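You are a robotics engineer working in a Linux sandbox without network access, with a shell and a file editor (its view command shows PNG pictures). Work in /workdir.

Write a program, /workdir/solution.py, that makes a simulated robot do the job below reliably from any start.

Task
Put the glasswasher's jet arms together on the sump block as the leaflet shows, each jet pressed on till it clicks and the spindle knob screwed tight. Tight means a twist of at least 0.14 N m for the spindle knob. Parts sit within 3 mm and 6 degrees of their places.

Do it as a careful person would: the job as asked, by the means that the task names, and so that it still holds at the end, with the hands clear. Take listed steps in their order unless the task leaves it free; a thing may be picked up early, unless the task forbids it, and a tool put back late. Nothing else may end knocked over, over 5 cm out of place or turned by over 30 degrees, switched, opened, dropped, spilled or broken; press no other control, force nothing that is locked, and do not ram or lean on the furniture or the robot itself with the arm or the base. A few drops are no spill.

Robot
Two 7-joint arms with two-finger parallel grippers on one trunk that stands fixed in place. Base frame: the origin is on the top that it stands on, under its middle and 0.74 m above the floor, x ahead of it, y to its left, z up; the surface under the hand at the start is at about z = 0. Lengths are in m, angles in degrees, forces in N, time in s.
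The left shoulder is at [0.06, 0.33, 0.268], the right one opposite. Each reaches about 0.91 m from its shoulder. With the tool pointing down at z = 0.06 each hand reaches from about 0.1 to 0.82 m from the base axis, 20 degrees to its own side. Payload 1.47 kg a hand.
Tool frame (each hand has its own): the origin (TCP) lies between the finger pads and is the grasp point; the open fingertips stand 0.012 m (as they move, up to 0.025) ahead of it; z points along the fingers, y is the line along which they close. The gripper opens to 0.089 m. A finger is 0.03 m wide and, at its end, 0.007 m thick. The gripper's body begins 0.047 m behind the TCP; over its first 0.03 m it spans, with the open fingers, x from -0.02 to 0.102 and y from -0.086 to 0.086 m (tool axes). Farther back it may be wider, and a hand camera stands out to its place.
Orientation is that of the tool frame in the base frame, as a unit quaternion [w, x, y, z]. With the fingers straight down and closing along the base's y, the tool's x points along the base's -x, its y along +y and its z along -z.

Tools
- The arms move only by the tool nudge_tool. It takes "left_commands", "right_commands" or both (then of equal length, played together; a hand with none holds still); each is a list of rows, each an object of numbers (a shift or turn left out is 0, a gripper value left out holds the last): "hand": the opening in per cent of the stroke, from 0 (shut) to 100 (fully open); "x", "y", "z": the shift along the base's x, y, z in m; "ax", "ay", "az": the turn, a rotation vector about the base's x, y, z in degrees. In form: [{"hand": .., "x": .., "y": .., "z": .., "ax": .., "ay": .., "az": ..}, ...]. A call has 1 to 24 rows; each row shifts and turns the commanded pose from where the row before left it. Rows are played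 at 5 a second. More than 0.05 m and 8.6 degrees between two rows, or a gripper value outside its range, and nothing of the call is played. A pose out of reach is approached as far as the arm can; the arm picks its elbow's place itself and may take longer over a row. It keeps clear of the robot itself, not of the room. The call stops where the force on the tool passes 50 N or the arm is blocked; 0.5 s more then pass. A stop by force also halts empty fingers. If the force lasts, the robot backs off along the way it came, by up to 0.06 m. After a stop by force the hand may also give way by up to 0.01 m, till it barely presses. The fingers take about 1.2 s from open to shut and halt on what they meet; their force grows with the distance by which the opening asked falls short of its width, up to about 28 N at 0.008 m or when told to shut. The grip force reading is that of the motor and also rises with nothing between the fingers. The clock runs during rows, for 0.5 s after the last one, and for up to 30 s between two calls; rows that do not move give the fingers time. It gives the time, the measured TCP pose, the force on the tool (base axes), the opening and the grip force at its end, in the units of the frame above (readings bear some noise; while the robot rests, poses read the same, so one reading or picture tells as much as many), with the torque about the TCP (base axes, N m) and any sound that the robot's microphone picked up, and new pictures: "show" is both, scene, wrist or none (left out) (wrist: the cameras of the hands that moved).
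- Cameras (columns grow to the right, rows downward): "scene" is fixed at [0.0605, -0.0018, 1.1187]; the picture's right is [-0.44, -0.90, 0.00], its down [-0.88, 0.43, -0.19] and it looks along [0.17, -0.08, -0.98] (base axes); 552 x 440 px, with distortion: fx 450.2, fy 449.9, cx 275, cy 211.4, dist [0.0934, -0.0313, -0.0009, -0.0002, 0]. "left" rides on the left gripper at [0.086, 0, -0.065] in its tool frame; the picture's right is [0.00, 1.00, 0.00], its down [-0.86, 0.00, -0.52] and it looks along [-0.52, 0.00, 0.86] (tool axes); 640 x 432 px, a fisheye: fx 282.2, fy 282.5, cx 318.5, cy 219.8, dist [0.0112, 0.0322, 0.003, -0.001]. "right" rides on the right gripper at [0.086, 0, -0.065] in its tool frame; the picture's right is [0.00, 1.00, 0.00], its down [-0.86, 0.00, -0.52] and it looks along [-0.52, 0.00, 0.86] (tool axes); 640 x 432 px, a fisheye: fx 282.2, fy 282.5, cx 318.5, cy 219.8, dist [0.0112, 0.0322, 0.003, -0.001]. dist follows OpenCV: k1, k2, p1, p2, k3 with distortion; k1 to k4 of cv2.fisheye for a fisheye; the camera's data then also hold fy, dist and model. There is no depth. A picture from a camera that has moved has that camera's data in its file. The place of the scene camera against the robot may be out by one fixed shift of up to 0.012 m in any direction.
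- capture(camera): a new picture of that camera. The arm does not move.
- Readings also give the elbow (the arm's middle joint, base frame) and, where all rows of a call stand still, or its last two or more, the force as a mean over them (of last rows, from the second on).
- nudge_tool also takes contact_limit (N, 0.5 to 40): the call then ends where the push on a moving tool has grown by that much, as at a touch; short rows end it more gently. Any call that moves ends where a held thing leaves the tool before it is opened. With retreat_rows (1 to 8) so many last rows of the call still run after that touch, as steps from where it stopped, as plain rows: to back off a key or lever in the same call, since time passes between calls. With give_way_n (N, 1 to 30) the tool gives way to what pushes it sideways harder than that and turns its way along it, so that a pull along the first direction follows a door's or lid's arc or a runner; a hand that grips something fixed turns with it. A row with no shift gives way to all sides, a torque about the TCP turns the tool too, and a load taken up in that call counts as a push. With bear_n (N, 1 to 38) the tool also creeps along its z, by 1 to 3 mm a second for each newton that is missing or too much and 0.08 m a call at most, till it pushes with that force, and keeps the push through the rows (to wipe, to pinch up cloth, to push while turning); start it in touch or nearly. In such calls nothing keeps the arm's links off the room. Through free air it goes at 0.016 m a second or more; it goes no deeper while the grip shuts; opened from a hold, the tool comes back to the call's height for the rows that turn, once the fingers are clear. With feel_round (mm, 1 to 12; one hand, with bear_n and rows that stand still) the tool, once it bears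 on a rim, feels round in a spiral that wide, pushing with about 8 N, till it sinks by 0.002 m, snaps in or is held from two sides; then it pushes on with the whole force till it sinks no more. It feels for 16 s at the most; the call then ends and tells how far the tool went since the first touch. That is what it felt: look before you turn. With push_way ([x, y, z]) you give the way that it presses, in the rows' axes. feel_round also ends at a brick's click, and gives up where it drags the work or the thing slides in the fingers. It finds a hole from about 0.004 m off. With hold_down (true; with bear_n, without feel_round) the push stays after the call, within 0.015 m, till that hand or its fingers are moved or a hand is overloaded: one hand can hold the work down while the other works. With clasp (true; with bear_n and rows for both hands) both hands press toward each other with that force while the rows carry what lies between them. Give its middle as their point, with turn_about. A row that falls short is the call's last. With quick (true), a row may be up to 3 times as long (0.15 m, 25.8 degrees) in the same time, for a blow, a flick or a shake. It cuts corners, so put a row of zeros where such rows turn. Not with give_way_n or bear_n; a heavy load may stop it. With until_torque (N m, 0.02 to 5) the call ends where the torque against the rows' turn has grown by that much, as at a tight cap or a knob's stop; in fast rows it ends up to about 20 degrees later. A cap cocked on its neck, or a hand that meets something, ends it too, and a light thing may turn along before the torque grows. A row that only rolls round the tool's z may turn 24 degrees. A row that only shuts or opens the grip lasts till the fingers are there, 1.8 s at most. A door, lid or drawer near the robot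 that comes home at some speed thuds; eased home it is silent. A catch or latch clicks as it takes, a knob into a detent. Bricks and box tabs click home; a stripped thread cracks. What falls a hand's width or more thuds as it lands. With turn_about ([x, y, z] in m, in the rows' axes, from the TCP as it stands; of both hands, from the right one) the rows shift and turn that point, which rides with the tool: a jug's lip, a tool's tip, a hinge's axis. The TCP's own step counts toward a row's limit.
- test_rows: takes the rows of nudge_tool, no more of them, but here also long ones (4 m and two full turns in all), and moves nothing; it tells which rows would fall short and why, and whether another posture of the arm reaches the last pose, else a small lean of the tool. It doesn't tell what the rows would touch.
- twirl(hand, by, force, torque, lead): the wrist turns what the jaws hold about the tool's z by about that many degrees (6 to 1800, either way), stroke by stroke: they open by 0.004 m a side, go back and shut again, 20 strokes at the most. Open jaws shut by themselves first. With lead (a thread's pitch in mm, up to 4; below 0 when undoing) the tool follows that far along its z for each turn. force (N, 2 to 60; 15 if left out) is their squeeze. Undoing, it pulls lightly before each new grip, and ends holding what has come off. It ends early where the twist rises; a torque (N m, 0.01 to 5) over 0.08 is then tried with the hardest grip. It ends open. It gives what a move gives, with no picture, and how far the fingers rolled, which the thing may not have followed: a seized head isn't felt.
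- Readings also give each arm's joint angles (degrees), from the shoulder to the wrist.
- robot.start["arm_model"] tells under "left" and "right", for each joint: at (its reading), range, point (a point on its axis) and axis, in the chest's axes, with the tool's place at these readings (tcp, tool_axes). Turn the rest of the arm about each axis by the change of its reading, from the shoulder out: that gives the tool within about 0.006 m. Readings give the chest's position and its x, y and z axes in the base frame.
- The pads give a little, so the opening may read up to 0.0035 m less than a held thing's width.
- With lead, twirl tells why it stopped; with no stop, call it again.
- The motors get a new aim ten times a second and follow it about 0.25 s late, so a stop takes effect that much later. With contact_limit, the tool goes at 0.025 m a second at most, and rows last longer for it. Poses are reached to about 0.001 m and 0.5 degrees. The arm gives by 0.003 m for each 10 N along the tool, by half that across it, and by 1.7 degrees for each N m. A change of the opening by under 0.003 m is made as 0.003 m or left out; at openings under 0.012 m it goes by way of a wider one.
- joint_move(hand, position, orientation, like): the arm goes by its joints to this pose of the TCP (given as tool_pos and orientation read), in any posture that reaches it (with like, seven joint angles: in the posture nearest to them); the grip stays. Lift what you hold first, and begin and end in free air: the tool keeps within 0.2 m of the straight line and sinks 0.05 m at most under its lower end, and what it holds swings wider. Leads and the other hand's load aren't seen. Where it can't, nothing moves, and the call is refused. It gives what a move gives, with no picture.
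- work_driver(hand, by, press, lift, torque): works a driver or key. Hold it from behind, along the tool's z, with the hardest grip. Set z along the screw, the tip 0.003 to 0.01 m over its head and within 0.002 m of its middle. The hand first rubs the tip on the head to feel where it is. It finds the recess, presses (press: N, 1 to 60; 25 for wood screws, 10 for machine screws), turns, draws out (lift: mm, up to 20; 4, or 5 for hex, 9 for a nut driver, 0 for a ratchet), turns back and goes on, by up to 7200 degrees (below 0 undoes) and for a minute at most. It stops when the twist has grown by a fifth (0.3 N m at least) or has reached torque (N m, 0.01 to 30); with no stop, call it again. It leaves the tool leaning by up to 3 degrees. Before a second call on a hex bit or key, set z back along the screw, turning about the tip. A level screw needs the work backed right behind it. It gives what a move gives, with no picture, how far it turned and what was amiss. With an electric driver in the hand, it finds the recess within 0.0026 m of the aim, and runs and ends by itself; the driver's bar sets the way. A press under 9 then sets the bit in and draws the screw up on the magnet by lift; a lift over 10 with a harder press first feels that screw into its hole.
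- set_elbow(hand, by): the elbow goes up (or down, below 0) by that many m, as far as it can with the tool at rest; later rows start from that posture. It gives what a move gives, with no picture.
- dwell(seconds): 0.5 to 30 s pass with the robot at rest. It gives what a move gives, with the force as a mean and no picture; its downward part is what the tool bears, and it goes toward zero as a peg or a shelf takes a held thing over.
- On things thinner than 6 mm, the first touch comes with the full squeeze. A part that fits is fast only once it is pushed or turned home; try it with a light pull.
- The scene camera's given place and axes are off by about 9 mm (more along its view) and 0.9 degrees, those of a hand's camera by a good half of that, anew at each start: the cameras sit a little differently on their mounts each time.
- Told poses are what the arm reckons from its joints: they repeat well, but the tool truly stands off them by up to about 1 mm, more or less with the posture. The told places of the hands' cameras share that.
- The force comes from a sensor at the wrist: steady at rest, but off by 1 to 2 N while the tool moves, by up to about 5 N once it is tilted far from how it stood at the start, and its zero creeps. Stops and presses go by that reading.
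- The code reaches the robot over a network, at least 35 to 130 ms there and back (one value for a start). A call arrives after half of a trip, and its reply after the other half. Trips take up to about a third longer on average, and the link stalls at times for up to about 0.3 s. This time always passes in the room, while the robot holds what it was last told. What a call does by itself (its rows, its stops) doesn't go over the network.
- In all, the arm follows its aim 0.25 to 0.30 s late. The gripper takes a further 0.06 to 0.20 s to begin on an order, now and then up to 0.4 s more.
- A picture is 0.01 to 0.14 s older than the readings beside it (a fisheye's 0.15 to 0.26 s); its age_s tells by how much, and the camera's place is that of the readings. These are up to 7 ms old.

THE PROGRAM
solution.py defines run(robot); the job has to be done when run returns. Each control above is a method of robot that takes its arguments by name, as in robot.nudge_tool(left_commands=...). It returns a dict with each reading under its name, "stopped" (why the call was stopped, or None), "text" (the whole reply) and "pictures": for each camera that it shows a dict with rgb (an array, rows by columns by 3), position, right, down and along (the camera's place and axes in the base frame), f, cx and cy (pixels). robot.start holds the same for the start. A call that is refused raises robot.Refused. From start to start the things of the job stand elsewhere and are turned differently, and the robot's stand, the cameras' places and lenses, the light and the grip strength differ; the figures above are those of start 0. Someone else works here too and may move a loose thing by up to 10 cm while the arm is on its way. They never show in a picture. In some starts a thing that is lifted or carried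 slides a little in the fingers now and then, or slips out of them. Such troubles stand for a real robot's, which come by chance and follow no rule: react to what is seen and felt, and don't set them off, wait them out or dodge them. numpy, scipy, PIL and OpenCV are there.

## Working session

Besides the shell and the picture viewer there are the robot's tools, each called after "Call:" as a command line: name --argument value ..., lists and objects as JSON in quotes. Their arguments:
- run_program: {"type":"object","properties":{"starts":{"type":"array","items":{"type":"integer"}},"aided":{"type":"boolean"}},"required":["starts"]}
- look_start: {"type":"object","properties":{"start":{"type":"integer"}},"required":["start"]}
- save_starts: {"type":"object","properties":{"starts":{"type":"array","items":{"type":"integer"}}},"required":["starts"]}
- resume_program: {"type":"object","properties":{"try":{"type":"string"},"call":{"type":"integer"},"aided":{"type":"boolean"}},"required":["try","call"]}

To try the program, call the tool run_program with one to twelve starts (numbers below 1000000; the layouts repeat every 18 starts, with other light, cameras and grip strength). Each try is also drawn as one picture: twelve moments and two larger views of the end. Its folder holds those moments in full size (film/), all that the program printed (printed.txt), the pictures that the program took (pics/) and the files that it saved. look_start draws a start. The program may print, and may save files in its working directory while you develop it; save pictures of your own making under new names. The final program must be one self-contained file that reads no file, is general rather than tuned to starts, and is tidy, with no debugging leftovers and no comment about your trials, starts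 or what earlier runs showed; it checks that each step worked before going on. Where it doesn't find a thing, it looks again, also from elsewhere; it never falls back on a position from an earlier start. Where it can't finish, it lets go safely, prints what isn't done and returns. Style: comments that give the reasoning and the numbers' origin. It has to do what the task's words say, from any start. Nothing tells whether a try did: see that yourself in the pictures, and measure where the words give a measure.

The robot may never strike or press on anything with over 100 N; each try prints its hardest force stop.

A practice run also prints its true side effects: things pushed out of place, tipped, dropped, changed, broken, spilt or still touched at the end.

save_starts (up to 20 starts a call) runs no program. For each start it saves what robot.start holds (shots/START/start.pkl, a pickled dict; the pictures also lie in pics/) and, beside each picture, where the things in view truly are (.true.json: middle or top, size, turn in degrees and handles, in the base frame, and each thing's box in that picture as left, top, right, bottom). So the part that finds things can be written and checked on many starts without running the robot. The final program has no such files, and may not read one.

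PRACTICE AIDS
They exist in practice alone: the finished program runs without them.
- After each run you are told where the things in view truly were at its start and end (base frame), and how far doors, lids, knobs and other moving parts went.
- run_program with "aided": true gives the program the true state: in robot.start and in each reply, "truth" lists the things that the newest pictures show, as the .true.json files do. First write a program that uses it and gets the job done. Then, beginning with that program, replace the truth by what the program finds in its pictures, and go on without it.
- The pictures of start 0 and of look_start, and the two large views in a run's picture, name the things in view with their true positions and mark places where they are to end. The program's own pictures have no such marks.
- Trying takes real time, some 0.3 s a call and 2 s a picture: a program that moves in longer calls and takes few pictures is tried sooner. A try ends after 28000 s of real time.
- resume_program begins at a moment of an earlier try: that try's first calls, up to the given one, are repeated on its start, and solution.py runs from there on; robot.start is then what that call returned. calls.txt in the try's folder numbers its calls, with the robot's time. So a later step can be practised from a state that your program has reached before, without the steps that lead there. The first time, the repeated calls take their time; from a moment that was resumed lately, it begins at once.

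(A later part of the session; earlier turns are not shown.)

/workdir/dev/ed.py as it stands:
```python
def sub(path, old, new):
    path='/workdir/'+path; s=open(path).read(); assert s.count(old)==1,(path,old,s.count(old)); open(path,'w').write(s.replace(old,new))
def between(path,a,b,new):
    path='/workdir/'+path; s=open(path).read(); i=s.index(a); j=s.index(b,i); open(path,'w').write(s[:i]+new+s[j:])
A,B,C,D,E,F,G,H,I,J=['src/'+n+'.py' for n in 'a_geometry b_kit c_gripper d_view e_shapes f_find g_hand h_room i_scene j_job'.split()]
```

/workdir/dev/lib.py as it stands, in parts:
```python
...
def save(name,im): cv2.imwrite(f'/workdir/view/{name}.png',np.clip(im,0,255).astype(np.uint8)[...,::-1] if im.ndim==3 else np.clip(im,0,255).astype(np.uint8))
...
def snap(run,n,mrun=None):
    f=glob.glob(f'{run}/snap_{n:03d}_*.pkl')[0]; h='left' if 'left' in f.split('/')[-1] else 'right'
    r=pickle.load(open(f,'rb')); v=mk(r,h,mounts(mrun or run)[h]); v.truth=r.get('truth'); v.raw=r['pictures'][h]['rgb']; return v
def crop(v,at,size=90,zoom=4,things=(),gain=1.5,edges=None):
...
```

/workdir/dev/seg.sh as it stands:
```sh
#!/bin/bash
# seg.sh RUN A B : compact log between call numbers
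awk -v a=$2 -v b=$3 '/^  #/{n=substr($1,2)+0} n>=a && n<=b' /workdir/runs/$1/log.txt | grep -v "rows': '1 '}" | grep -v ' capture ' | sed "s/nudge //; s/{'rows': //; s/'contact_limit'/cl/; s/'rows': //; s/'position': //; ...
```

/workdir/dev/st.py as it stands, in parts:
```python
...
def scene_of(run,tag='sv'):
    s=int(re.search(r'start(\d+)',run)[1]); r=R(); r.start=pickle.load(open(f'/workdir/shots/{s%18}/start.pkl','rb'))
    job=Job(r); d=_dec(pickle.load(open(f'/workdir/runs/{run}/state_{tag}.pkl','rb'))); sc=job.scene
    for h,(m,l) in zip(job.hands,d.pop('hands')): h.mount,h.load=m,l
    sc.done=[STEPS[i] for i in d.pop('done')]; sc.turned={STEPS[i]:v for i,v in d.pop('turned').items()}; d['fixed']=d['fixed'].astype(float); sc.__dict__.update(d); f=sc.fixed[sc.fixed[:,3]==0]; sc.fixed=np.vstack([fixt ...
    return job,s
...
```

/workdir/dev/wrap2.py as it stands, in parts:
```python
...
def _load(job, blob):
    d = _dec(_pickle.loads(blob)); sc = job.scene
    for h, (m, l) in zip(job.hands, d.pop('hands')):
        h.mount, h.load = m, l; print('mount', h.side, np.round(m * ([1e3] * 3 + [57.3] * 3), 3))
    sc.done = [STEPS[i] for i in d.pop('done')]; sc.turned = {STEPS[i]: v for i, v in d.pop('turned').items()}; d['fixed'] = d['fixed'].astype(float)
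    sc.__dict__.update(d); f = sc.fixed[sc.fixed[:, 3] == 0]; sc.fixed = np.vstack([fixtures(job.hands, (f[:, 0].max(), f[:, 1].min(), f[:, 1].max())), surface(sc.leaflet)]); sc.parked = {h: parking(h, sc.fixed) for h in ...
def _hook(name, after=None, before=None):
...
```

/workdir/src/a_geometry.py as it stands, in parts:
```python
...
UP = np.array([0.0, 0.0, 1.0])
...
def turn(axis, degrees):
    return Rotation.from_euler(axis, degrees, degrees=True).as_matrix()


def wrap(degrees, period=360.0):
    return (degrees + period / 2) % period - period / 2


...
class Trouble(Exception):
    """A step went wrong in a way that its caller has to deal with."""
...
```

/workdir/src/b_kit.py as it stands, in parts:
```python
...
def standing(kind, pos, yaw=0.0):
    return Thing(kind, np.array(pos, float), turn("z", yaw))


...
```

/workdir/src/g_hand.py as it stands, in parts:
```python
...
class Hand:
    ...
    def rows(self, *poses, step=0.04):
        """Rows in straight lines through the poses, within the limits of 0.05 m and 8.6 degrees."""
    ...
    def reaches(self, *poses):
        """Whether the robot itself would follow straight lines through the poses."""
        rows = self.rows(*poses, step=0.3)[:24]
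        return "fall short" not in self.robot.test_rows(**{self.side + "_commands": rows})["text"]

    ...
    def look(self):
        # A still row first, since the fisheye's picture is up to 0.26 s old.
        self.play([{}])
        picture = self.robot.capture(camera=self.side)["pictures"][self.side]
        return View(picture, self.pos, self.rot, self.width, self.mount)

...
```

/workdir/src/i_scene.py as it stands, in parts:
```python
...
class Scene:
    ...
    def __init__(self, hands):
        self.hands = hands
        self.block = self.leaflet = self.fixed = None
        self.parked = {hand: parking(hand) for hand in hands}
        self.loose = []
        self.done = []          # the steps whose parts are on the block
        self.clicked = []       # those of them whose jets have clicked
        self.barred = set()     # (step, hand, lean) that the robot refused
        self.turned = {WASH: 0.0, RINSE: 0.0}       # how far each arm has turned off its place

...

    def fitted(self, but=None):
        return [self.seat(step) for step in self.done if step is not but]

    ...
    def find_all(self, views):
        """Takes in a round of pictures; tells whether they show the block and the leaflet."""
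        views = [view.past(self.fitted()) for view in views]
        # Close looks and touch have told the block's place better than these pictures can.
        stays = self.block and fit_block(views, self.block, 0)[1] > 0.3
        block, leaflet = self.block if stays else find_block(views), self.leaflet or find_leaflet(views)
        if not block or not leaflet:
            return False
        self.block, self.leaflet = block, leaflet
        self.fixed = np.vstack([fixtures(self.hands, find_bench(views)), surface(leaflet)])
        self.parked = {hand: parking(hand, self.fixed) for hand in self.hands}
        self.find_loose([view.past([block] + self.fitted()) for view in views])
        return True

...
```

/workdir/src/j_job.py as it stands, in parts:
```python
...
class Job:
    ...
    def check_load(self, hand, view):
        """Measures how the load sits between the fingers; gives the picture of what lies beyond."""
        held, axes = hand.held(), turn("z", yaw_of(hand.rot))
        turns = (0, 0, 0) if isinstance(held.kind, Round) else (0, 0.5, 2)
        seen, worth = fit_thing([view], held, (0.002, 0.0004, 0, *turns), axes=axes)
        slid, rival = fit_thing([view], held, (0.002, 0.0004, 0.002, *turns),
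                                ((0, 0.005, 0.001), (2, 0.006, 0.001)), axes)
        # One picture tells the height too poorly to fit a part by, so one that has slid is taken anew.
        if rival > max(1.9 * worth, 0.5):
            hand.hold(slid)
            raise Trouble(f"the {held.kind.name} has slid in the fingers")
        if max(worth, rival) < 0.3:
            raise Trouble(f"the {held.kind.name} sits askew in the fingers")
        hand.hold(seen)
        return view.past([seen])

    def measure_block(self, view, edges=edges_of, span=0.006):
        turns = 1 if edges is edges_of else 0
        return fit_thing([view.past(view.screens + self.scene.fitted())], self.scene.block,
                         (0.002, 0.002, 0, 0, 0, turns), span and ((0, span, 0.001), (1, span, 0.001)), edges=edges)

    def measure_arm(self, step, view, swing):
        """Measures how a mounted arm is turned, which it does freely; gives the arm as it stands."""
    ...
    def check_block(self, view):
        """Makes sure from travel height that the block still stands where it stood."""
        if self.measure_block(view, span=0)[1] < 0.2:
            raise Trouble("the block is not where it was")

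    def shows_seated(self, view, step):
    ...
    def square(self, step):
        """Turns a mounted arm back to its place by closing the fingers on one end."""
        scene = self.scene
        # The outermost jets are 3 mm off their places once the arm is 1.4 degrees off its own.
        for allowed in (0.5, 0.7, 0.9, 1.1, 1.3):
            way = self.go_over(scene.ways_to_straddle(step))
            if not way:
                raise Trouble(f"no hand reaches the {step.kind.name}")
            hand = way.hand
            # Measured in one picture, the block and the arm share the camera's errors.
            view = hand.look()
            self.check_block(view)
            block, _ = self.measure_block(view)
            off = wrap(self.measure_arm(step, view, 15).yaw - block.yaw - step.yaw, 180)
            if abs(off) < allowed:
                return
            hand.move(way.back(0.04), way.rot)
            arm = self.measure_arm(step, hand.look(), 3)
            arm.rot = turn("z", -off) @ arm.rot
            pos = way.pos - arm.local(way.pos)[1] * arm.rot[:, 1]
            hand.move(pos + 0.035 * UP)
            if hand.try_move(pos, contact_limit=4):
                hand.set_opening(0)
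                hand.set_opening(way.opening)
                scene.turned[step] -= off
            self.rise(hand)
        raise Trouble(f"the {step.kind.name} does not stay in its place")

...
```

```bash
cd /workdir && grep -E "^(SURVEY|FIT (measure_block|fit_block))" runs/036_start121/log.txt | cut -c1-130 | awk '{print}' | head -40; cat dev/st.py; cat dev/lib.py | head -60
```

```text
FIT fit_block block d[-2.6  0.8  0. ] r[0.  0.  0.2] at [ 276.4 -317.2    0. ] yaw -269.8 worth 0.50 
FIT fit_block block d[-2.7  0.9  0. ] r[0.  0.  0.1] at [ 276.3 -317.1    0. ] yaw -89.9 worth 0.60 
SURVEY block [ 276 -317] -90; leaflet [ 465 -324] -6; wash arm [474 181] 72; rinse arm [246  80] 82; overflow pipe [ 382 -646]; sp
FIT measure_block block d[-0.4 -1.1  0. ] r[ 0.   0.  -0.2] at [ 275.9 -318.3    0. ] yaw -90.1 worth 0.77 
FIT measure_block block d[-0.7 -0.4  0. ] r[0.  0.  0.2] at [ 275.6 -317.5    0. ] yaw -89.7 worth 0.52 
FIT measure_block block d[-0.4  1.8  0. ] r[ 0.   0.  -0.2] at [ 275.2 -315.7    0. ] yaw -89.9 worth 0.74 
FIT measure_block block d[-0.1  0.3  0. ] r[0.  0.  0.6] at [ 275.5 -317.2    0. ] yaw -89.1 worth 0.49 
FIT measure_block block d[-0.3 -0.3  0. ] r[0. 0. 0.] at [ 275.2 -317.4    0. ] yaw -89.1 worth 0.71 
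FIT fit_block block d[1.6 0.2 0. ] r[ 0.   0.  -0.7] at [ 276.3 -317.     0. ] yaw -89.8 worth 0.66 
SURVEY block [ 275 -317] -89; leaflet [ 465 -324] -6; wash arm [470 183] 72; rinse arm [245  81] 82; spindle knob [153 119]; blue 
FIT measure_block block d[-0.  -0.8  0. ] r[0. 0. 0.] at [ 274.7 -318.     0. ] yaw -89.1 worth 0.72 
FIT measure_block block d[ 0.9 -0.5  0. ] r[ 0.   0.  -1.1] at [ 275.8 -318.4    0. ] yaw -90.2 worth 0.75 
FIT measure_block block d[-0.2  1.1  0. ] r[ 0.  0. -1.] at [ 274.6 -316.8    0. ] yaw -90.1 worth 0.78 
FIT measure_block block d[ 0.3 -0.3  0. ] r[ 0.   0.  -0.8] at [ 275.1 -318.2    0. ] yaw -89.9 worth 0.80 
FIT measure_block block d[-0.5  1.5  0. ] r[ 0.   0.  -0.3] at [ 274.4 -316.4    0. ] yaw -89.4 worth 0.64 
FIT measure_block block d[ 0.6 -0.5  0. ] r[ 0.  0. -1.] at [ 275.5 -318.4    0. ] yaw -90.0 worth 0.73 
FIT measure_block block d[ 0.2 -1.1  0. ] r[ 0.   0.  -0.9] at [ 275.1 -319.     0. ] yaw -89.9 worth 0.68 
FIT measure_block block d[0.4 0.4 0. ] r[0. 0. 0.] at [ 275.3 -317.5    0. ] yaw -89.1 worth 0.76 
FIT fit_block block d[0.6 0.3 0. ] r[ 0.   0.  -1.2] at [ 276.5 -317.     0. ] yaw -90.3 worth 0.67 
SURVEY block [ 276 -317] -89; leaflet [ 465 -324] -6; rinse arm [358  63] 82; spindle knob [154 120]; slip ring [ 178 -121]; red j
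FIT measure_block block d[-0.7  0.1  0. ] r[0. 0. 0.] at [ 275.1 -317.2    0. ] yaw -89.1 worth 0.72 
FIT measure_block block d[0.8 0.1 0. ] r[ 0.   0.  -0.9] at [ 275.9 -316.7    0. ] yaw -90.0 worth 0.54 
FIT measure_block block d[ 1.  -0.4  0. ] r[ 0.   0.  -1.3] at [ 276.  -317.3    0. ] yaw -90.4 worth 0.64 
FIT measure_block block d[ 0.2 -0.6  0. ] r[0. 0. 0.] at [ 275.2 -317.5    0. ] yaw -89.1 worth 0.71 
FIT measure_block block d[-0.1 -0.   0. ] r[0. 0. 0.] at [ 275.4 -317.4    0. ] yaw -89.1 worth 0.77 
FIT measure_block block d[-0.4  1.4  0. ] r[0.  0.  0.1] at [ 274.4 -316.1    0. ] yaw -89.0 worth 0.73 
FIT measure_block block d[-0.4  1.4  0. ] r[0.  0.  0.1] at [ 274.4 -316.1    0. ] yaw -89.0 worth 0.73 
FIT measure_block block d[1.2 0.4 0. ] r[ 0.  0. -1.] at [ 275.9 -317.1    0. ] yaw -90.0 worth 0.86 
FIT measure_block block d[1.2 0.4 0. ] r[ 0.  0. -1.] at [ 275.9 -317.1    0. ] yaw -90.0 worth 0.86 
FIT measure_block block d[1.1 0.7 0. ] r[ 0.   0.  -1.1] at [ 275.8 -316.8    0. ] yaw -90.1 worth 0.97 
FIT measure_block block d[1.1 0.7 0. ] r[ 0.   0.  -1.1] at [ 275.8 -316.8    0. ] yaw -90.1 worth 0.97 
FIT measure_block block d[1.2 0.3 0. ] r[ 0.   0.  -0.7] at [ 275.9 -317.1    0. ] yaw -89.8 worth 0.83 
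FIT measure_block block d[1.2 0.3 0. ] r[ 0.   0.  -0.7] at [ 275.9 -317.1    0. ] yaw -89.8 worth 0.83 
exec(open('/workdir/dev/lib.py').read())
src=open('/workdir/dev/wrap.py').read(); import pickle as _pickle
exec(src[src.index('def _enc'):src.index('def save_state')])
class R: pass
def scene_of(run,tag='sv'):
    s=int(re.search(r'start(\d+)',run)[1]); r=R(); r.start=pickle.load(open(f'/workdir/shots/{s%18}/start.pkl','rb'))
    job=Job(r); d=_dec(pickle.load(open(f'/workdir/runs/{run}/state_{tag}.pkl','rb'))); sc=job.scene
    for h,(m,l) in zip(job.hands,d.pop('hands')): h.mount,h.load=m,l
    sc.done=[STEPS[i] for i in d.pop('done')]; sc.turned={STEPS[i]:v for i,v in d.pop('turned').items()}; d['fixed']=d['fixed'].astype(float); sc.__dict__.update(d); f=sc.fixed[sc.fixed[:,3]==0]; sc.fixed=np.vstack([fixtures(job.hands,(f[:,0].max(),f[:,1].min(),f[:,1].max())),surface(sc.leaflet)]); sc.parked={h:parking(h,sc.fixed) for h in job.hands}
    return job,s
np.set_printoptions(suppress=True,linewidth=200)
def after(run,pat,k=0):
    L=open(run+'/log.txt').read().split('\n'); i=[j for j,l in enumerate(L) if re.match(pat,l)][k]
    j=next(j for j in range(i,len(L)) if L[j].startswith('SURVEY'))
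    return [int(x.split()[0][1:]) for x in L[i:j] if ' capture ' in x]
import glob,pickle,time,json,sys
for f in sorted(glob.glob('/workdir/src/*.py')): exec(compile(open(f).read(),f,'exec'))
def mk(r,h,mount=np.zeros(6)):
    q=r[h+'_orientation']; return View(r['pictures'][h],np.array(r[h+'_tool_pos']),Rotation.from_quat([*q[1:],q[0]]).as_matrix(),r[h+'_width'],mount)
def survey_views(run,verbose=False):
    out=[]
    for h in ('left','right'):
        vs=[mk(pickle.load(open(f,'rb')),h) for f in sorted(glob.glob(f'{run}/snap*_{h}_sv.pkl'))]
        m,q=calibrate(vs)
        if verbose: print(run,h,np.round(m*([1e3]*3+[57.3]*3),2),round(q,2))
        for v in vs: v.set_mount(m)
        out+=vs
    return out
def truth(start):
    seen={}
    for c in ['scene','left','right']:
        for th in json.load(open(f'/workdir/shots/{start%18}/pics/000_{c}.true.json'))['things']: seen[(th['name'],tuple(th['centre']))]=th
    return list(seen.values())
def save(name,im): cv2.imwrite(f'/workdir/view/{name}.png',np.clip(im,0,255).astype(np.uint8)[...,::-1] if im.ndim==3 else np.clip(im,0,255).astype(np.uint8))
import re
def mounts(run):
    out={}
    for l in open(run+'/log.txt'):
        m=re.match(r'mount (\w+) \[(.*)\]',l)
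        if m: out[m[1]]=np.array(m[2].split(),float)/([1e3]*3+[57.3]*3)
    return out
def snap(run,n,mrun=None):
    f=glob.glob(f'{run}/snap_{n:03d}_*.pkl')[0]; h='left' if 'left' in f.split('/')[-1] else 'right'
    r=pickle.load(open(f,'rb')); v=mk(r,h,mounts(mrun or run)[h]); v.truth=r.get('truth'); v.raw=r['pictures'][h]['rgb']; return v
def crop(v,at,size=90,zoom=4,things=(),gain=1.5,edges=None):
    u,w=v.project(np.array(at,float)).astype(int); pad=cv2.copyMakeBorder(v.raw,300,300,300,300,cv2.BORDER_CONSTANT)
    sx,sy=(size,size) if np.isscalar(size) else size
    im=pad[w+300-sy:w+300+sy,u+300-sx:u+300+sx].astype(np.float32)
    im=(255*np.clip(im*gain/255,0,1)**0.8).astype(np.uint8); im=cv2.resize(im,None,fx=zoom,fy=zoom,interpolation=cv2.INTER_CUBIC)
    for t in things:
        e=t.carry((edges or edges_of)(t,v))[:,0]; e=e[v.sees(e)]
        for p in v.project(e): cv2.circle(im,(int(((p[0]-u+sx+0.5)*zoom-0.5)*4),int(((p[1]-w+sy+0.5)*zoom-0.5)*4)),4,(255,0,255),-1,cv2.LINE_AA,2)
    return im
```

```bash
cd /workdir && cat > dev/t_sq.py <<'E'
exec(open('/workdir/dev/st.py').read())
run='runs/036_start121'
job,s=scene_of('036_start121','15'); sc=job.scene
v=snap(run,755)
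tb=[t for t in v.truth if 'block' in t['name'] or 'wash' in t['name']] if isinstance(v.truth,list) else v.truth
print(tb)
b0=sc.block
for y0 in (-91,-90,-89):
    sc.block=standing('block',b0.pos,y0)
    b,w=job.measure_block(v); print(y0,b.pos,b.yaw,w)
im=crop(v,b.pos+0.05*UP,(150,120),3,[b],edges=edges_of)
save('a',im)
E
python dev/t_sq.py
```

```text
[{'name': 'wash arm', 'centre': [0.275, -0.318, 0.089], 'size': [0.28, 0.044, 0.027], 'yaw': 91.0, 'tilt': 0, 'foot_top_z': [0.075, 0.102]}]
-91 [ 0.27441234 -0.31616393  0.        ] -89.09092725339895 0.696969696969697
-90 [ 0.27449014 -0.31129813  0.        ] -89.68401712352949 0.7121212121212122
-89 [ 0.27448204 -0.31613414  0.        ] -89.05055679968794 0.6346153846153846
```

View /workdir/view/a.png

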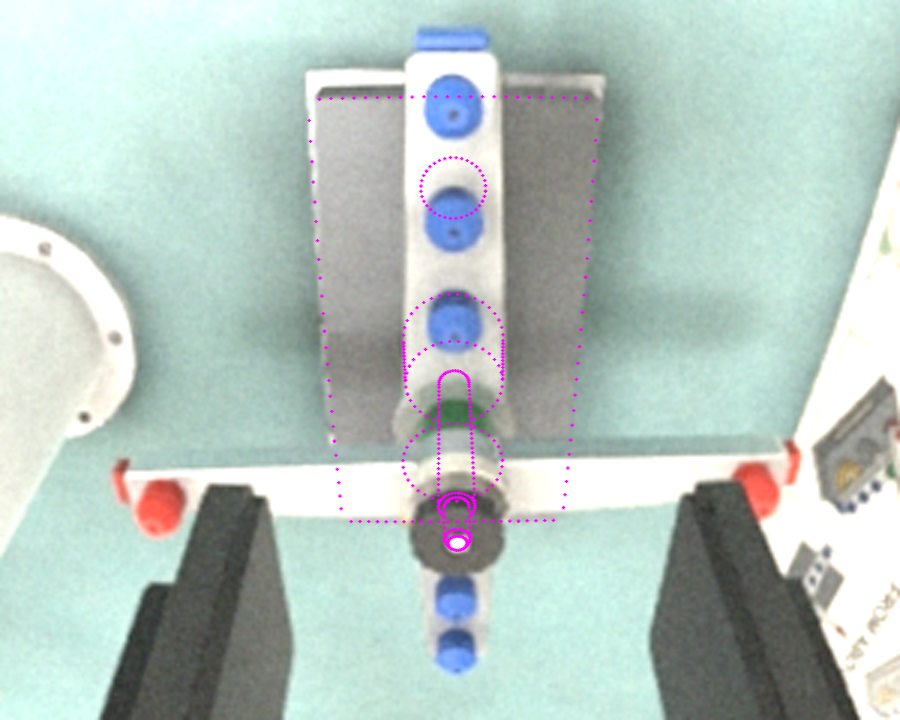

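```bash
cd /workdir && cat > dev/t_yaw.py <<'E'
import glob,re,sys,numpy as np,pickle
for run in sorted(sum((glob.glob('runs/%s*'%p) for p in sys.argv[1:]),[])):
    L=open(run+'/log.txt').read().split('\n'); ys=[]; sq={}; cur=None; last=None; arm={}
    for l in L:
        if l.startswith('STEP square'): cur=l.split()[2]
        m=re.match(r'FIT (measure_block|fit_block) block d\[.*\] r\[(.*)\] at .* yaw (\S+) worth (\S+)',l)
        if m and l!=last and m[2].strip()!='0. 0. 0.' and float(m[4])>0.3:
            y=(float(m[3])+90+90)%180-90
            (sq.setdefault(cur,[]) if cur else ys).append(y)
        m=re.match(r'FIT measure_arm (\w+) .* yaw (\S+) worth',l)
        if m and cur: arm[m[1]]=(float(m[2])+45)%90-45
        last=l
    if not sq: continue
    md=np.median(ys); print(run[5:],'n%d med %.2f sd %.2f'%(len(ys),md,np.std(ys)),{k:np.round(np.array(v)-md,1).tolist() for k,v in sq.items()},{k:round(v-md,1) for k,v in arm.items()})
E
python dev/t_yaw.py 031 032 036
```

```text
032_start100 n16 med -0.10 sd 0.32 {'wash': [0.3, 0.5, 0.1], 'rinse': [0.0, 0.1]} {'wash': np.float64(0.8), 'rinse': np.float64(-0.1)}
032_start101 n18 med 0.00 sd 0.57 {'wash': [-0.2, 0.7, 0.0, 0.8], 'rinse': [0.0, -0.2]} {'wash': np.float64(-0.2), 'rinse': np.float64(-0.6)}
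032_start102 n15 med 0.00 sd 0.34 {'wash': [0.1, 0.1], 'rinse': [0.1, 0.0]} {'wash': np.float64(0.4), 'rinse': np.float64(-0.3)}
032_start103 n12 med -0.05 sd 0.43 {'wash': [-0.2, -0.5], 'rinse': [0.0, -0.2]} {'wash': np.float64(-0.2), 'rinse': np.float64(0.2)}
032_start106 n14 med -0.10 sd 0.45 {'wash': [0.0, 0.7, -0.2], 'rinse': [0.0]} {'wash': np.float64(-0.5), 'rinse': np.float64(0.1)}
032_start93 n10 med 0.10 sd 0.25 {'wash': [-0.3], 'rinse': [-0.2, -0.3]} {'wash': np.float64(-0.4), 'rinse': np.float64(-0.4)}
032_start98 n15 med 0.10 sd 0.53 {'wash': [-0.1, -0.1], 'rinse': [-0.2, -0.2]} {'wash': np.float64(0.0), 'rinse': np.float64(-0.2)}
032_start99 n14 med 0.00 sd 0.72 {'wash': [0.3, -0.2], 'rinse': [0.0, -0.3]} {'wash': np.float64(0.0), 'rinse': np.float64(-0.4)}
036_start115 n15 med 0.00 sd 0.24 {'wash': [-0.2, 0.0], 'rinse': [-0.1]} {'wash': np.float64(-0.7), 'rinse': np.float64(-0.3)}
036_start116 n16 med -0.20 sd 0.24 {'wash': [0.2, 0.5], 'rinse': [-0.2, -0.1]} {'wash': np.float64(0.1), 'rinse': np.float64(-0.5)}
036_start117 n15 med -0.10 sd 0.33 {'wash': [-0.2, 0.3, -0.6], 'rinse': [-0.1, -0.1]} {'wash': np.float64(0.0), 'rinse': np.float64(-0.4)}
036_start118 n14 med -0.20 sd 0.50 {'wash': [0.3, 0.2], 'rinse': [0.0]} {'wash': np.float64(0.3), 'rinse': np.float64(0.1)}
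036_start119 n13 med 0.00 sd 0.40 {'wash': [-0.6, 0.4, -0.5, -0.3], 'rinse': [0.2, 0.2]} {'wash': np.float64(-0.8), 'rinse': np.float64(-0.2)}
036_start120 n14 med 0.00 sd 0.23 {'wash': [0.4, 0.4], 'rinse': [0.0, -0.1]} {'wash': np.float64(0.7), 'rinse': np.float64(0.1)}
036_start121 n16 med 0.10 sd 0.31 {'wash': [0.9], 'rinse': [-0.1, -0.2, 0.1]} {'wash': np.float64(1.1), 'rinse': np.float64(0.1)}
036_start122 n14 med -0.10 sd 0.21 {'wash': [-0.1, 0.0], 'rinse': [0.2, 0.0]} {'wash': np.float64(-0.4), 'rinse': np.float64(-0.3)}
036_start123 n12 med 0.05 sd 0.40 {'wash': [-0.2, -0.5, 0.4, 0.2]} {'wash': np.float64(0.2), 'rinse': np.float64(0.5)}
```

```bash
cd /workdir && cat > /tmp/e.py <<'E'
exec(open('/workdir/dev/ed.py').read())
sub(I,'''        self.loose = []
        self.done''','''        self.yaws = []          # the block's, as each look has shown it
        self.loose = []
        self.done''')
sub(I,'''        self.block, self.leaflet = block, leaflet
''','''        self.block, self.leaflet, self.yaws = block, leaflet, self.yaws if stays else [block.yaw]
''')
sub(I,'''    def fitted(self, but=None):''','''    def note_yaw(self, yaw):
        """A picture may take the block's base plate for its top and be a degree out; the median is not."""
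        self.yaws.append(self.yaws[0] + wrap(yaw - self.yaws[0]))
        self.block.rot = turn("z", np.median(self.yaws))

    def fitted(self, but=None):''')
sub(J,'''        if self.measure_block(view, span=0)[1] < 0.2:
            raise Trouble("the block is not where it was")
''','''        block, worth = self.measure_block(view, span=0)
        if worth < 0.2:
            raise Trouble("the block is not where it was")
        self.scene.note_yaw(block.yaw)
''')
sub(J,'''            # Measured in one picture, the block and the arm share the camera's errors.
            view = hand.look()
            self.check_block(view)
            block, _ = self.measure_block(view)
            off = wrap(self.measure_arm(step, view, 15).yaw - block.yaw - step.yaw, 180)
''','''            view = hand.look()
            self.check_block(view)
            off = wrap(self.measure_arm(step, view, 15).yaw - scene.block.yaw - step.yaw, 180)
''')
E
python /tmp/e.py; W=170 dev/seg.sh 036_start116 88 101; echo ...; W=200 dev/seg.sh 036_start116 208 230
```

```text
FIT shows_seated filter d[-0.3 0.9 0.7] r[0. 0. 0.] at [ 324.4 -235.5 8.7] yaw -90.1 worth 0.68 
 #89 r 5 x+0.3 y+0.2 z+167 -> [324.9 -236.5 290.3] F[0.2 0.0 -0.4] w60.4 g0 
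STATE 1 after call 89 time 116.2
STEP 2 slip ring 0
 #90 joint r {[0.356 0.114 0.29] -> [356.3 112.7 290.3] F[0.2 0.2 -0.1] w60.4 g0 
 #91 r 1 hand=52 -> [356.6 113.7 290.0] F[0.0 0.0 0.0] w45.6 g0 
PICK slip ring right [0.356 0.114 0. ] tilt 0 yaw -120 lean -0
 #93 r 5 z-195.3 -> [355.9 113.4 93.8] F[0.3 0.3 0.3] w45.6 g0 
FIT fit_loose slip ring d[-0.5 1. 0. ] r[0. 0. 0.] at [355.6 114.6 0. ] yaw 0.0 worth 0.91 
FIT rate_by_outline slip ring d[1.1 1.8 0. ] r[0. 0. 0.] at [355.5 114.7 0. ] yaw 0.0 worth 0.91 
FIT rate_by_outline slip ring d[ 1. -1.1 0. ] r[0. 0. 0.] at [361.6 123. 17. ] yaw -120.0 worth 0.31 
 #97 r 2 x-0.5 y+1 z-56.4 -> [355.4 114.6 38.4] F[0.1 0.2 0.1] w45.6 g0 
 #98 r {cl: 5 1 z-12.6 -> [355.6 114.5 25.6] F[0.1 0.0 0.2] w45.6 g0 
 #99 r 1 hand=0 -> [355.5 114.4 25.5] F[0.1 0.1 0.2] w0.0 g20 
 #100 r 1 hand=52 -> [355.5 114.4 25.5] F[0.1 0.1 0.2] w46.0 g0 
Trouble: the fingers did not close on the slip ring as they should.
 #101 r 7 z+264.3 -> [355.2 114.0 289.7] F[0.1 0.2 -0.6] w46.0 g0 
...
 #208 joint l {[0.281 0.485 0.33] -> [280.9 484.6 329.6] F[0.2 0.3 -0.4] w28.4 g0 
 #209 joint r {[0.287 -0.466 0.31] -> [286.8 -465.8 309.9] F[-0.1 0.5 0.2] w44.8 g0 
 #210 joint r {[0.319 -0.316 0.29] -> [319.4 -315.3 289.7] F[0.1 0.2 0.1] w44.8 g0 
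 #211 r 1 hand=31 -> [319.4 -315.5 289.7] F[0.0 0.3 0.1] w27.6 g0 
PICK red jet right [ 0.319 -0.316 0. ] tilt 0 yaw -110 lean -0
 #213 r 5 z-194.7 -> [318.4 -315.6 95.6] F[-0.2 0.2 0.2] w27.6 g0 
FIT fit_loose red jet d[-2.3 -0.8 0. ] r[0. 0. 0.] at [ 316.9 -316.3 0. ] yaw 0.0 worth 0.74 
FIT rate_by_outline red jet d[0.7 1. 0. ] r[0. 0. 0.] at [ 316.8 -316.4 0. ] yaw 0.0 worth 0.75 
FIT rate_by_outline red jet d[0.5 0.5 0. ] r[0. 0. 0.] at [ 319.8 -309.4 7.8] yaw -114.0 worth 0.55 
FIT rate_by_outline red jet d[0.6 0.8 0. ] r[0. 0. 0.] at [ 318.9 -310.2 12.5] yaw -108.0 worth 0.71 
FIT rate_by_outline red jet d[0.6 0.7 0. ] r[0. 0. 0.] at [ 317.8 -313.3 17.1] yaw 0.0 worth 0.89 
 #217 r 2 x-2.3 y-0.8 z-47.9 -> [316.7 -316.7 47.7] F[0.1 0.7 0.1] w27.6 g0 
 #218 r {cl: 5 1 z-20.1 -> [317.0 -316.5 27.5] F[0.1 0.2 0.2] w27.6 g0 
 #219 r 1 hand=0 -> [316.7 -316.5 27.5] F[-0.2 0.4 0.7] w16.0 g28 
 #220 r 7 z+262.7 -> [316.4 -316.5 289.3] F[-0.2 0.3 0.1] w16.0 g28 
SETDOWN red jet 0
 #221 joint r {[0.337 -0.087 0.314] -> [336.7 -86.2 314.1] F[-0.2 0.4 -0.1] w16.0 g28 
 #222 joint r {[0.15 0.15 0.29] -> [149.6 150.2 290.3] F[-0.2 0.5 0.1] w16.0 g28 
 #224 r 6 z-237.5 -> [149.3 149.6 230.8] F[-0.2 0.4 -0.2] w16.0 g28 {right hand out of reach approached as far as the arm can: row 2 (row 2: the arm would meet the other arm; short by 0.02 m and 0.0 d
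Trouble: the right hand was held up on its way.
SETDOWN red jet 0
 #225 joint r {[0.15 0.12 0.29] -> [150.3 144.7 240.8] F[-0.2 0.4 0.2] w0.0 g23 stopped: the held thing left the tool {heard: thud
Trouble: the red jet is no longer between the fingers.
 #226 joint r {[0.436 -0.285 0.305] -> [436.9 -283.8 305.3] F[0.0 0.5 0.2] w0.0 g23 
 #227 joint r {[0.174 -0.575 0.33] -> [173.4 -573.9 330.2] F[-0.4 0.4 -0.1] w0.0 g23 
 #228 joint l {[0.35 0.25 0.28] -> [350.0 249.2 279.6] F[0.0 0.0 -0.1] w28.4 g0 
 #229 l 1 hand=100 -> [349.8 250.1 279.4] F[0.1 0.1 -0.5] w88.8 g0 
```

```bash
cd /workdir && W=200 dev/seg.sh 036_start117 72 100; echo ....; W=220 dev/seg.sh 036_start118 168 180
```

```text
 #73 r 1 x-0.2 y-0.8 z-15.5 -> [116.0 -118.4 79.3] F[-0.2 -0.1 0.3] w61.9 g0 
 #74 r {cl: 5 1 x-0.5 y-3.1 z-22.5 -> [114.9 -121.1 56.7] F[-0.1 -0.2 0.1] w61.9 g0 
 #75 r 1 hand=0 -> [114.9 -121.1 56.8] F[-0.2 -0.2 0.5] w49.3 g27 
 #76 r 6 x+5.7 y+32.2 z+232.9 -> [120.3 -88.0 290.0] F[-0.1 -0.2 -0.2] w49.3 g27 
 #77 joint r {[0.246 -0.144 0.289] -> [246.6 -145.2 288.7] F[-0.4 -0.3 -0.6] w49.3 g27 
 #78 joint r {[0.33 -0.267 0.29] -> [330.0 -267.0 290.1] F[-0.4 -0.3 -0.3] w48.6 g28 
FIT check_load filter d[ 0.7 -0.3 0. ] r[0. 0. 0.] at [ 330.2 -266.1 233.1] yaw -260.1 worth 0.18 
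FIT rival filter d[-3.4 0.1 -4.1] r[0. 0. 0.] at [ 330.6 -270.2 229. ] yaw -260.1 worth 0.43 
FIT measure_block block d[ 0.6 -0.3 0. ] r[0. 0. 0.4] at [ 325.7 -168.4 0. ] yaw -89.9 worth 0.97 
 #82 r 5 x-5.3 y+30.1 z-182.2 az+0.2 -> [324.6 -237.5 108.1] F[0.0 -0.4 -0.2] w48.6 g27 
FIT check_load filter d[ 0.3 -0.4 0. ] r[0. 0. 0.] at [ 324.5 -236.2 51.4] yaw -259.9 worth 0.23 
FIT rival filter d[-4.2 0.2 -3.9] r[0. 0. 0.] at [ 324.6 -240.7 47.5] yaw -259.9 worth 0.49 
FIT measure_block block d[-0.4 0.5 0. ] r[0. 0. 0.8] at [ 324.7 -167.6 0. ] yaw -89.5 worth 0.78 
 #85 r 1 x+0.1 y+0.2 z-15 az+0.2 -> [323.9 -236.8 93.1] F[-0.2 -0.4 -0.3] w48.6 g27 
 #86 r {cl: 4 1 z-29.3 -> [324.6 -236.3 91.0] F[0.0 -0.1 -0.1] w48.6 g27 row 1: TOUCH 
 #87 r {bear_n: 10 feel_round: 3 push_way: [0 0 -1] 3 -> [322.7 -234.0 88.1] F[0.7 -1.6 6.9] w48.6 g27 {the right tool went since the first touch: [-0.0028 0.002 -0.0029]
 TEXT [the right tool went since the first touch: [-0.0028 0.002 -0.0029]]
 #88 r {cl: 4 1 z-24.3 -> [321.9 -233.9 88.3] F[1.0 -0.3 0.5] w48.6 g27 row 1: TOUCH 
 #89 r {bear_n: 10 feel_round: 3 push_way: [0 0 -1] 3 -> [322.3 -224.3 81.2] F[-0.7 0.0 7.1] w49.3 g27 {the right tool went since the first touch: [-0.0005 0.0097 -0.006]
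 TEXT [the right tool went since the first touch: [-0.0005 0.0097 -0.006]]
Trouble: the filter does not go in.
 #90 r 6 x+0.5 y-24.7 z+208.8 -> [321.4 -249.5 285.8] F[0.2 -0.3 -0.5] w49.3 g27 
SETDOWN filter 8
 #91 joint r {[0.184 0.149 0.29] -> [184.2 149.5 289.6] F[0.3 -0.1 -0.5] w49.3 g27 
 #93 r 6 x-29.3 z-208.1 -> [154.4 149.2 82.1] F[-0.1 -0.6 0.1] w49.3 g27 
 #94 r 1 x-3.5 z-7 -> [151.4 148.8 74.9] F[0.0 -0.3 -0.3] w49.3 g28 
 #95 r {cl: 3 11 z-20 -> [151.0 150.1 61.2] F[0.1 -0.4 0.1] w49.3 g27 row 10: TOUCH 
 #96 r 1 hand=68 -> [151.0 150.1 61.1] F[0.0 -0.5 -0.2] w59.8 g0 
 #97 r 6 x+31.8 y-0.4 z+228.8 -> [182.3 148.7 289.5] F[0.1 -0.2 -0.2] w59.8 g0 
LEFT AT [0.15 0.151 0. ] 0
 #98 joint r {[0.438 -0.291 0.332] -> [438.5 -289.9 332.6] F[-0.2 -0.3 0.0] w59.8 g0 
 #99 joint r {[0.174 -0.575 0.33] -> [174.0 -573.8 329.7] F[0.5 -0.6 0.0] w59.8 g0 
 #100 joint l {[0.35 0.25 0.28] -> [350.3 250.1 279.7] F[0.1 0.2 0.1] w88.9 g0 
....
FIT fit_loose blue jet d[-1.6 -0.7 0. ] r[0. 0. 0.] at [346.4 155.5 -0. ] yaw 0.0 worth 0.83 
FIT rate_by_outline blue jet d[ 0.4 -0.2 0. ] r[0. 0. 0.] at [346.4 155.5 0. ] yaw 0.0 worth 0.86 
FIT rate_by_outline blue jet d[-0. -0.1 0. ] r[0. 0. 0.] at [341.4 158.4 8.9] yaw -30.0 worth 0.46 
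FIT rate_by_outline blue jet d[ 0.4 -0. 0. ] r[0. 0. 0.] at [352.2 152.9 14.6] yaw -204.0 worth 0.55 
FIT rate_by_outline blue jet d[ 0.2 -0.4 0. ] r[0. 0. 0.] at [348.7 154. 17.1] yaw 0.0 worth 0.81 
 #171 l 2 x-1.6 y-0.7 z-47.9 -> [346.3 155.2 48.1] F[0.1 -0.2 0.2] w29.4 g0 
 #172 l {cl: 5 1 z-20.1 -> [345.8 155.2 27.7] F[0.0 0.0 0.0] w29.4 g0 
 #173 l 1 hand=0 -> [345.8 155.2 27.7] F[0.1 0.0 0.2] w17.9 g28 
 #174 l 7 z+262.7 -> [345.9 155.2 290.2] F[0.2 0.1 -0.6] w17.9 g28 
 #175 joint l {[0.225 -0.229 0.29] -> [224.2 -228.6 290.2] F[0.2 -0.2 0.0] w17.9 g28 
 #176 test_rows left 1 x+0.1 y+11.3 z-169.8: left hand would fall short: row 1 (row 1: the arm would meet the other arm; short by 0.136 m and 0.0 degrees; another posture of the arm reaches the last pose)
Trouble: the blue jet cannot be brought to its seat.
SETDOWN blue jet 0
 #177 joint l {[0.395 0.063 0.358] -> [394.1 63.1 358.1] F[-0.1 -0.1 -0.6] w17.9 g28 
 #178 joint l {[0.329 0.313 0.33] -> [328.9 313.1 330.4] F[0.3 0.2 -0.2] w17.9 g28 
 #179 joint l {[0.54 0.3 0.29] -> [539.7 299.7 290.0] F[0.1 0.0 -0.5] w17.9 g28 
```

```bash
cd /workdir && grep -h "^SURVEY" runs/036_start116/log.txt | grep -o "slip ring \[[^]]*\]" ; cat > dev/t_riv.py <<'E'
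import glob,re,sys,numpy as np,collections
S=collections.defaultdict(list)
for run in sorted(sum((glob.glob('runs/%s*'%p) for p in sys.argv[1:]),[])):
    L=open(run+'/log.txt').read().split('\n')
    for i,l in enumerate(L):
        m=re.match(r'FIT check_load (.*) d\[.* worth (\S+)',l)
        if m:
            r=re.match(r'FIT rival .* d\[(.*?)\].* worth (\S+)',L[i+1]); w,rv=float(m[2]),float(r[2]); S[m[1]].append(w)
            if rv>1.5*w or w<0.35:
                nxt=next((x for x in L[i:] if x.startswith(('Trouble','STEP'))),'')
                print(run[5:],m[1],w,rv,r[1],'|',nxt[:60])
for k,v in S.items(): print(k,len(v),np.percentile(v,[0,2,10,50]).round(2))
E
python dev/t_riv.py 032 036
```

```text
slip ring [259 234]
slip ring [356 114]
slip ring [284 111]
slip ring [259 233]
slip ring [259 233]
032_start101 red jet 0.4 0.64 1.8 0.1 1.8 | Trouble: the red jet has slid in the fingers.
032_start101 red jet 0.26 0.72  3.2 -0.1  1.4 | Trouble: the red jet has slid in the fingers.
032_start101 spindle knob 0.15 0.61  1.2 -0.   2.3 | Trouble: the spindle knob has slid in the fingers.
032_start106 rinse arm 0.34 0.4 -3.9  0.1  1.6 | STEP 12 red jet 0.1
032_start95 wash arm 0.38 0.63  1.5 -0.1 -3.7 | STEP 4 blue jet 0.048
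032_start98 wash arm 0.3 0.66  0.3 -0.1 -3.  | Trouble: the wash arm has slid in the fingers.
032_start99 red jet 0.44 0.76  2.2 -0.  -2.8 | STEP 13 red jet -0.1
036_start116 spacer 0.48 0.85 0.2 0.1 1.9 | STEP 11 rinse arm 0
036_start116 rinse arm 0.32 0.31 -0.   0.   0.2 | STEP 12 red jet 0.1
036_start117 filter 0.18 0.43 -3.4  0.1 -4.1 | Trouble: the filter does not go in.
036_start117 filter 0.23 0.49 -4.2  0.2 -3.9 | Trouble: the filter does not go in.
036_start123 red jet 0.34 0.52 -1.7 -0.1  3.2 | STEP 14 slip ring 0
overflow pipe 38 [0.74 0.75 0.78 0.84]
filter 38 [0.18 0.22 0.48 0.59]
slip ring 35 [0.52 0.53 0.59 0.7 ]
wash arm 19 [0.3  0.33 0.52 0.64]
blue jet 218 [0.47 0.66 0.69 0.75]
spacer 18 [0.48 0.52 0.61 0.72]
rinse arm 18 [0.32 0.33 0.35 0.56]
red jet 77 [0.26 0.37 0.61 0.69]
spindle knob 18 [0.15 0.29 0.57 0.65]
```

```bash
cd /workdir && cat > /tmp/e.py <<'E'
exec(open('/workdir/dev/ed.py').read())
sub(G,'''        rows = self.rows(*poses, step=0.3)[:24]
''','''        rows = self.rows(*poses)[:24]
''')
sub(J,'max(1.9 * worth, 0.5)','max(1.9 * worth, 0.4)')
E
python /tmp/e.py; cat dev/x12.py; cat dev/dr.sh; sed -i 's/sc.clicked = \[s for s in sc.done if s.arm\]/sc.clicked = [s for s in sc.done if s.arm]; sc.yaws = sc.yaws or [sc.block.yaw]/' dev/wrap2.py
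```

```text
def run(robot):
    job = Job(robot); sc = job.scene; job.survey()
    rng = np.random.default_rng(int(abs(sc.block.pos[:2]).sum() * 1e6))
    def grab(step):
        hand = job.fetch(step); job.check_load(hand, hand.look())
    kinds = [RED_JET, FILTER, PIPE, KNOB, SPACER, RING]; rng.shuffle(kinds)
    for n, kind in enumerate(kinds[:5]):
        step = next(s for s in STEPS if s.kind is kind); print('STEP', n, kind.name)
        if not job.insist(grab, step): print('Not done: first grab', kind.name); continue
        hand = next(h for h in job.hands if h.load); others = [p.pos for p in sc.parts(kind)]
        goal = vec(sc.block.pos[:2], 0.29); frac = rng.uniform(0.0, 0.6); start = hand.aim[0]
        to = start + (goal - start) * frac; rows = hand.rows((to, turn('z', rng.uniform(-15, 15)) @ hand.aim[1]), step=0.04)
        rows = [dict(r) for r in rows]; rows[max(len(rows) - 3, 0)]['hand'] = 100
        hand.load = None; hand.aim = to, hand.aim[1]
        hand.play(rows); hand.play([{}] * 10); hand.aim = hand.pos, hand.rot
        print('DROPPED', kind.name, 'at', to.round(3))
        real = Scene.parts
        Scene.parts = lambda self, k: [p for p in real(self, k) if k is not kind or all(apart(p.pos, o) > 0.008 for o in others)]
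        need = Scene.needed; missing = Scene.missing
        Scene.missing = lambda self: [k for k in (WASH_ARM, RINSE_ARM) + ROUND_KINDS if len(real(self, k)) < self.needed(k)]
        job.survey(); _save(job, 'drop%d' % n)
        print('TRUTH', [(t['centre'], t.get('yaw'), t.get('tilt')) for t in robot.truth or [] if t['name'] == kind.name])
        globals()['ATTEMPTS'] = 3
        ok = job.insist(grab, step); print('RESULT', kind.name, ok)
        Scene.parts = real
        if ok:
            hand = next(h for h in job.hands if h.load); hand.look()
            print('HELD', [(t['centre'], t.get('tilt')) for t in robot.truth or [] if t['name'] == kind.name and t['centre'][2] > 0.15])
        try: job.free_hands()
        except Trouble as t: print('Trouble:', t)
    job.retire()
#!/bin/bash
cd /workdir/runs; for r in $1*; do echo "== $r"; awk '/^STEP [0-9]/{on=0} /^DROPPED/{on=1; printf "%s |", $0; next} !on && /^Trouble|^Not/{print "   pre:",$0} /^TRUTH/{t=$0; gsub(/TRUTH|[(),]/,"",t); printf "%s |", t} on && /^PICK/{printf " P(%s,t%s,l%s)", substr($0,match($0,/ (left|right) /)+1,1), $(NF-4), $NF} on && /^SETDOWN/{printf " S%s",$NF} on && /^Trouble/{sub(/Trouble: /,""); printf " {%s}", substr($0,1,38)} /^RESULT/{print " => "$NF; on=0} /^Traceback/{print}' $r/log.txt; done
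```

```bash
cd /workdir && awk '/^DROPPED filter/{p=1} p&&/^(RESULT)/{print; exit} p' runs/035_start109/log.txt | grep -E "^(DROPPED|TRUTH|PICK|Trouble|RESULT|SURVEY|STATE)|contact_limit|capture" | grep -v "capture" | cut -c1-210 | head -30
```

```text
DROPPED filter at [ 0.37  -0.322  0.29 ]
SURVEY block [ 326 -167] -90; leaflet [ 492 -141] 4; wash arm [459 344] 86; rinse arm [330 271] 79; spindle knob [ 173 -439]; overflow pipe [ 293 -370]; blue jet [423 -60]; slip ring [365 -21]; spacer [ 244 -31
STATE drop0 after call 93 time 132.0
TRUTH [([0.404, -0.208, 0.024], 4.0, 87)]
PICK filter right [ 0.4   -0.184  0.022] tilt 86 yaw -260 lean 8
  #102 nudge r {'contact_limit': 5, 'rows': '2 x-1 y+7.7 z-55.3'} -> [407.6, -227.3, 54.8] F[-0.6, -0.4, 1.9] T[0.03, -0.02, 0.0] w61.6 g1 t152 row 2: TOUCH 
Trouble: the fingers met something beside the filter.
SURVEY block [ 326 -167] -90; leaflet [ 492 -141] 4; wash arm [459 344] 86; rinse arm [330 271] 79; spindle knob [ 174 -438]; overflow pipe [ 294 -370]; blue jet [423 -60]; slip ring [364 -21]; spacer [ 244 -31
PICK filter right [ 0.4   -0.184  0.022] tilt 86 yaw -80 lean -0
  #152 nudge r {'contact_limit': 5, 'rows': '2 z-55.3'} -> [403.9, -207.7, 53.0] F[-0.7, -0.5, 1.5] T[0.09, -0.09, 0.01] w60.7 g1 t224 row 2: TOUCH 
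Trouble: the fingers met something beside the filter.
SURVEY block [ 326 -167] -90; leaflet [ 492 -141] 4; wash arm [459 344] 86; rinse arm [330 271] 79; spindle knob [ 173 -438]; overflow pipe [ 293 -371]; blue jet [209 176]; blue jet [423 -60]; slip ring [364 -2
PICK filter right [ 0.4   -0.184  0.022] tilt 86 yaw -80 lean -0
  #202 nudge r {'contact_limit': 5, 'rows': '2 z-55.3'} -> [403.7, -207.8, 52.9] F[-0.4, -0.8, 1.5] T[0.11, -0.02, 0.02] w60.7 g0 t296 row 2: TOUCH 
Trouble: the fingers met something beside the filter.
RESULT filter False
```

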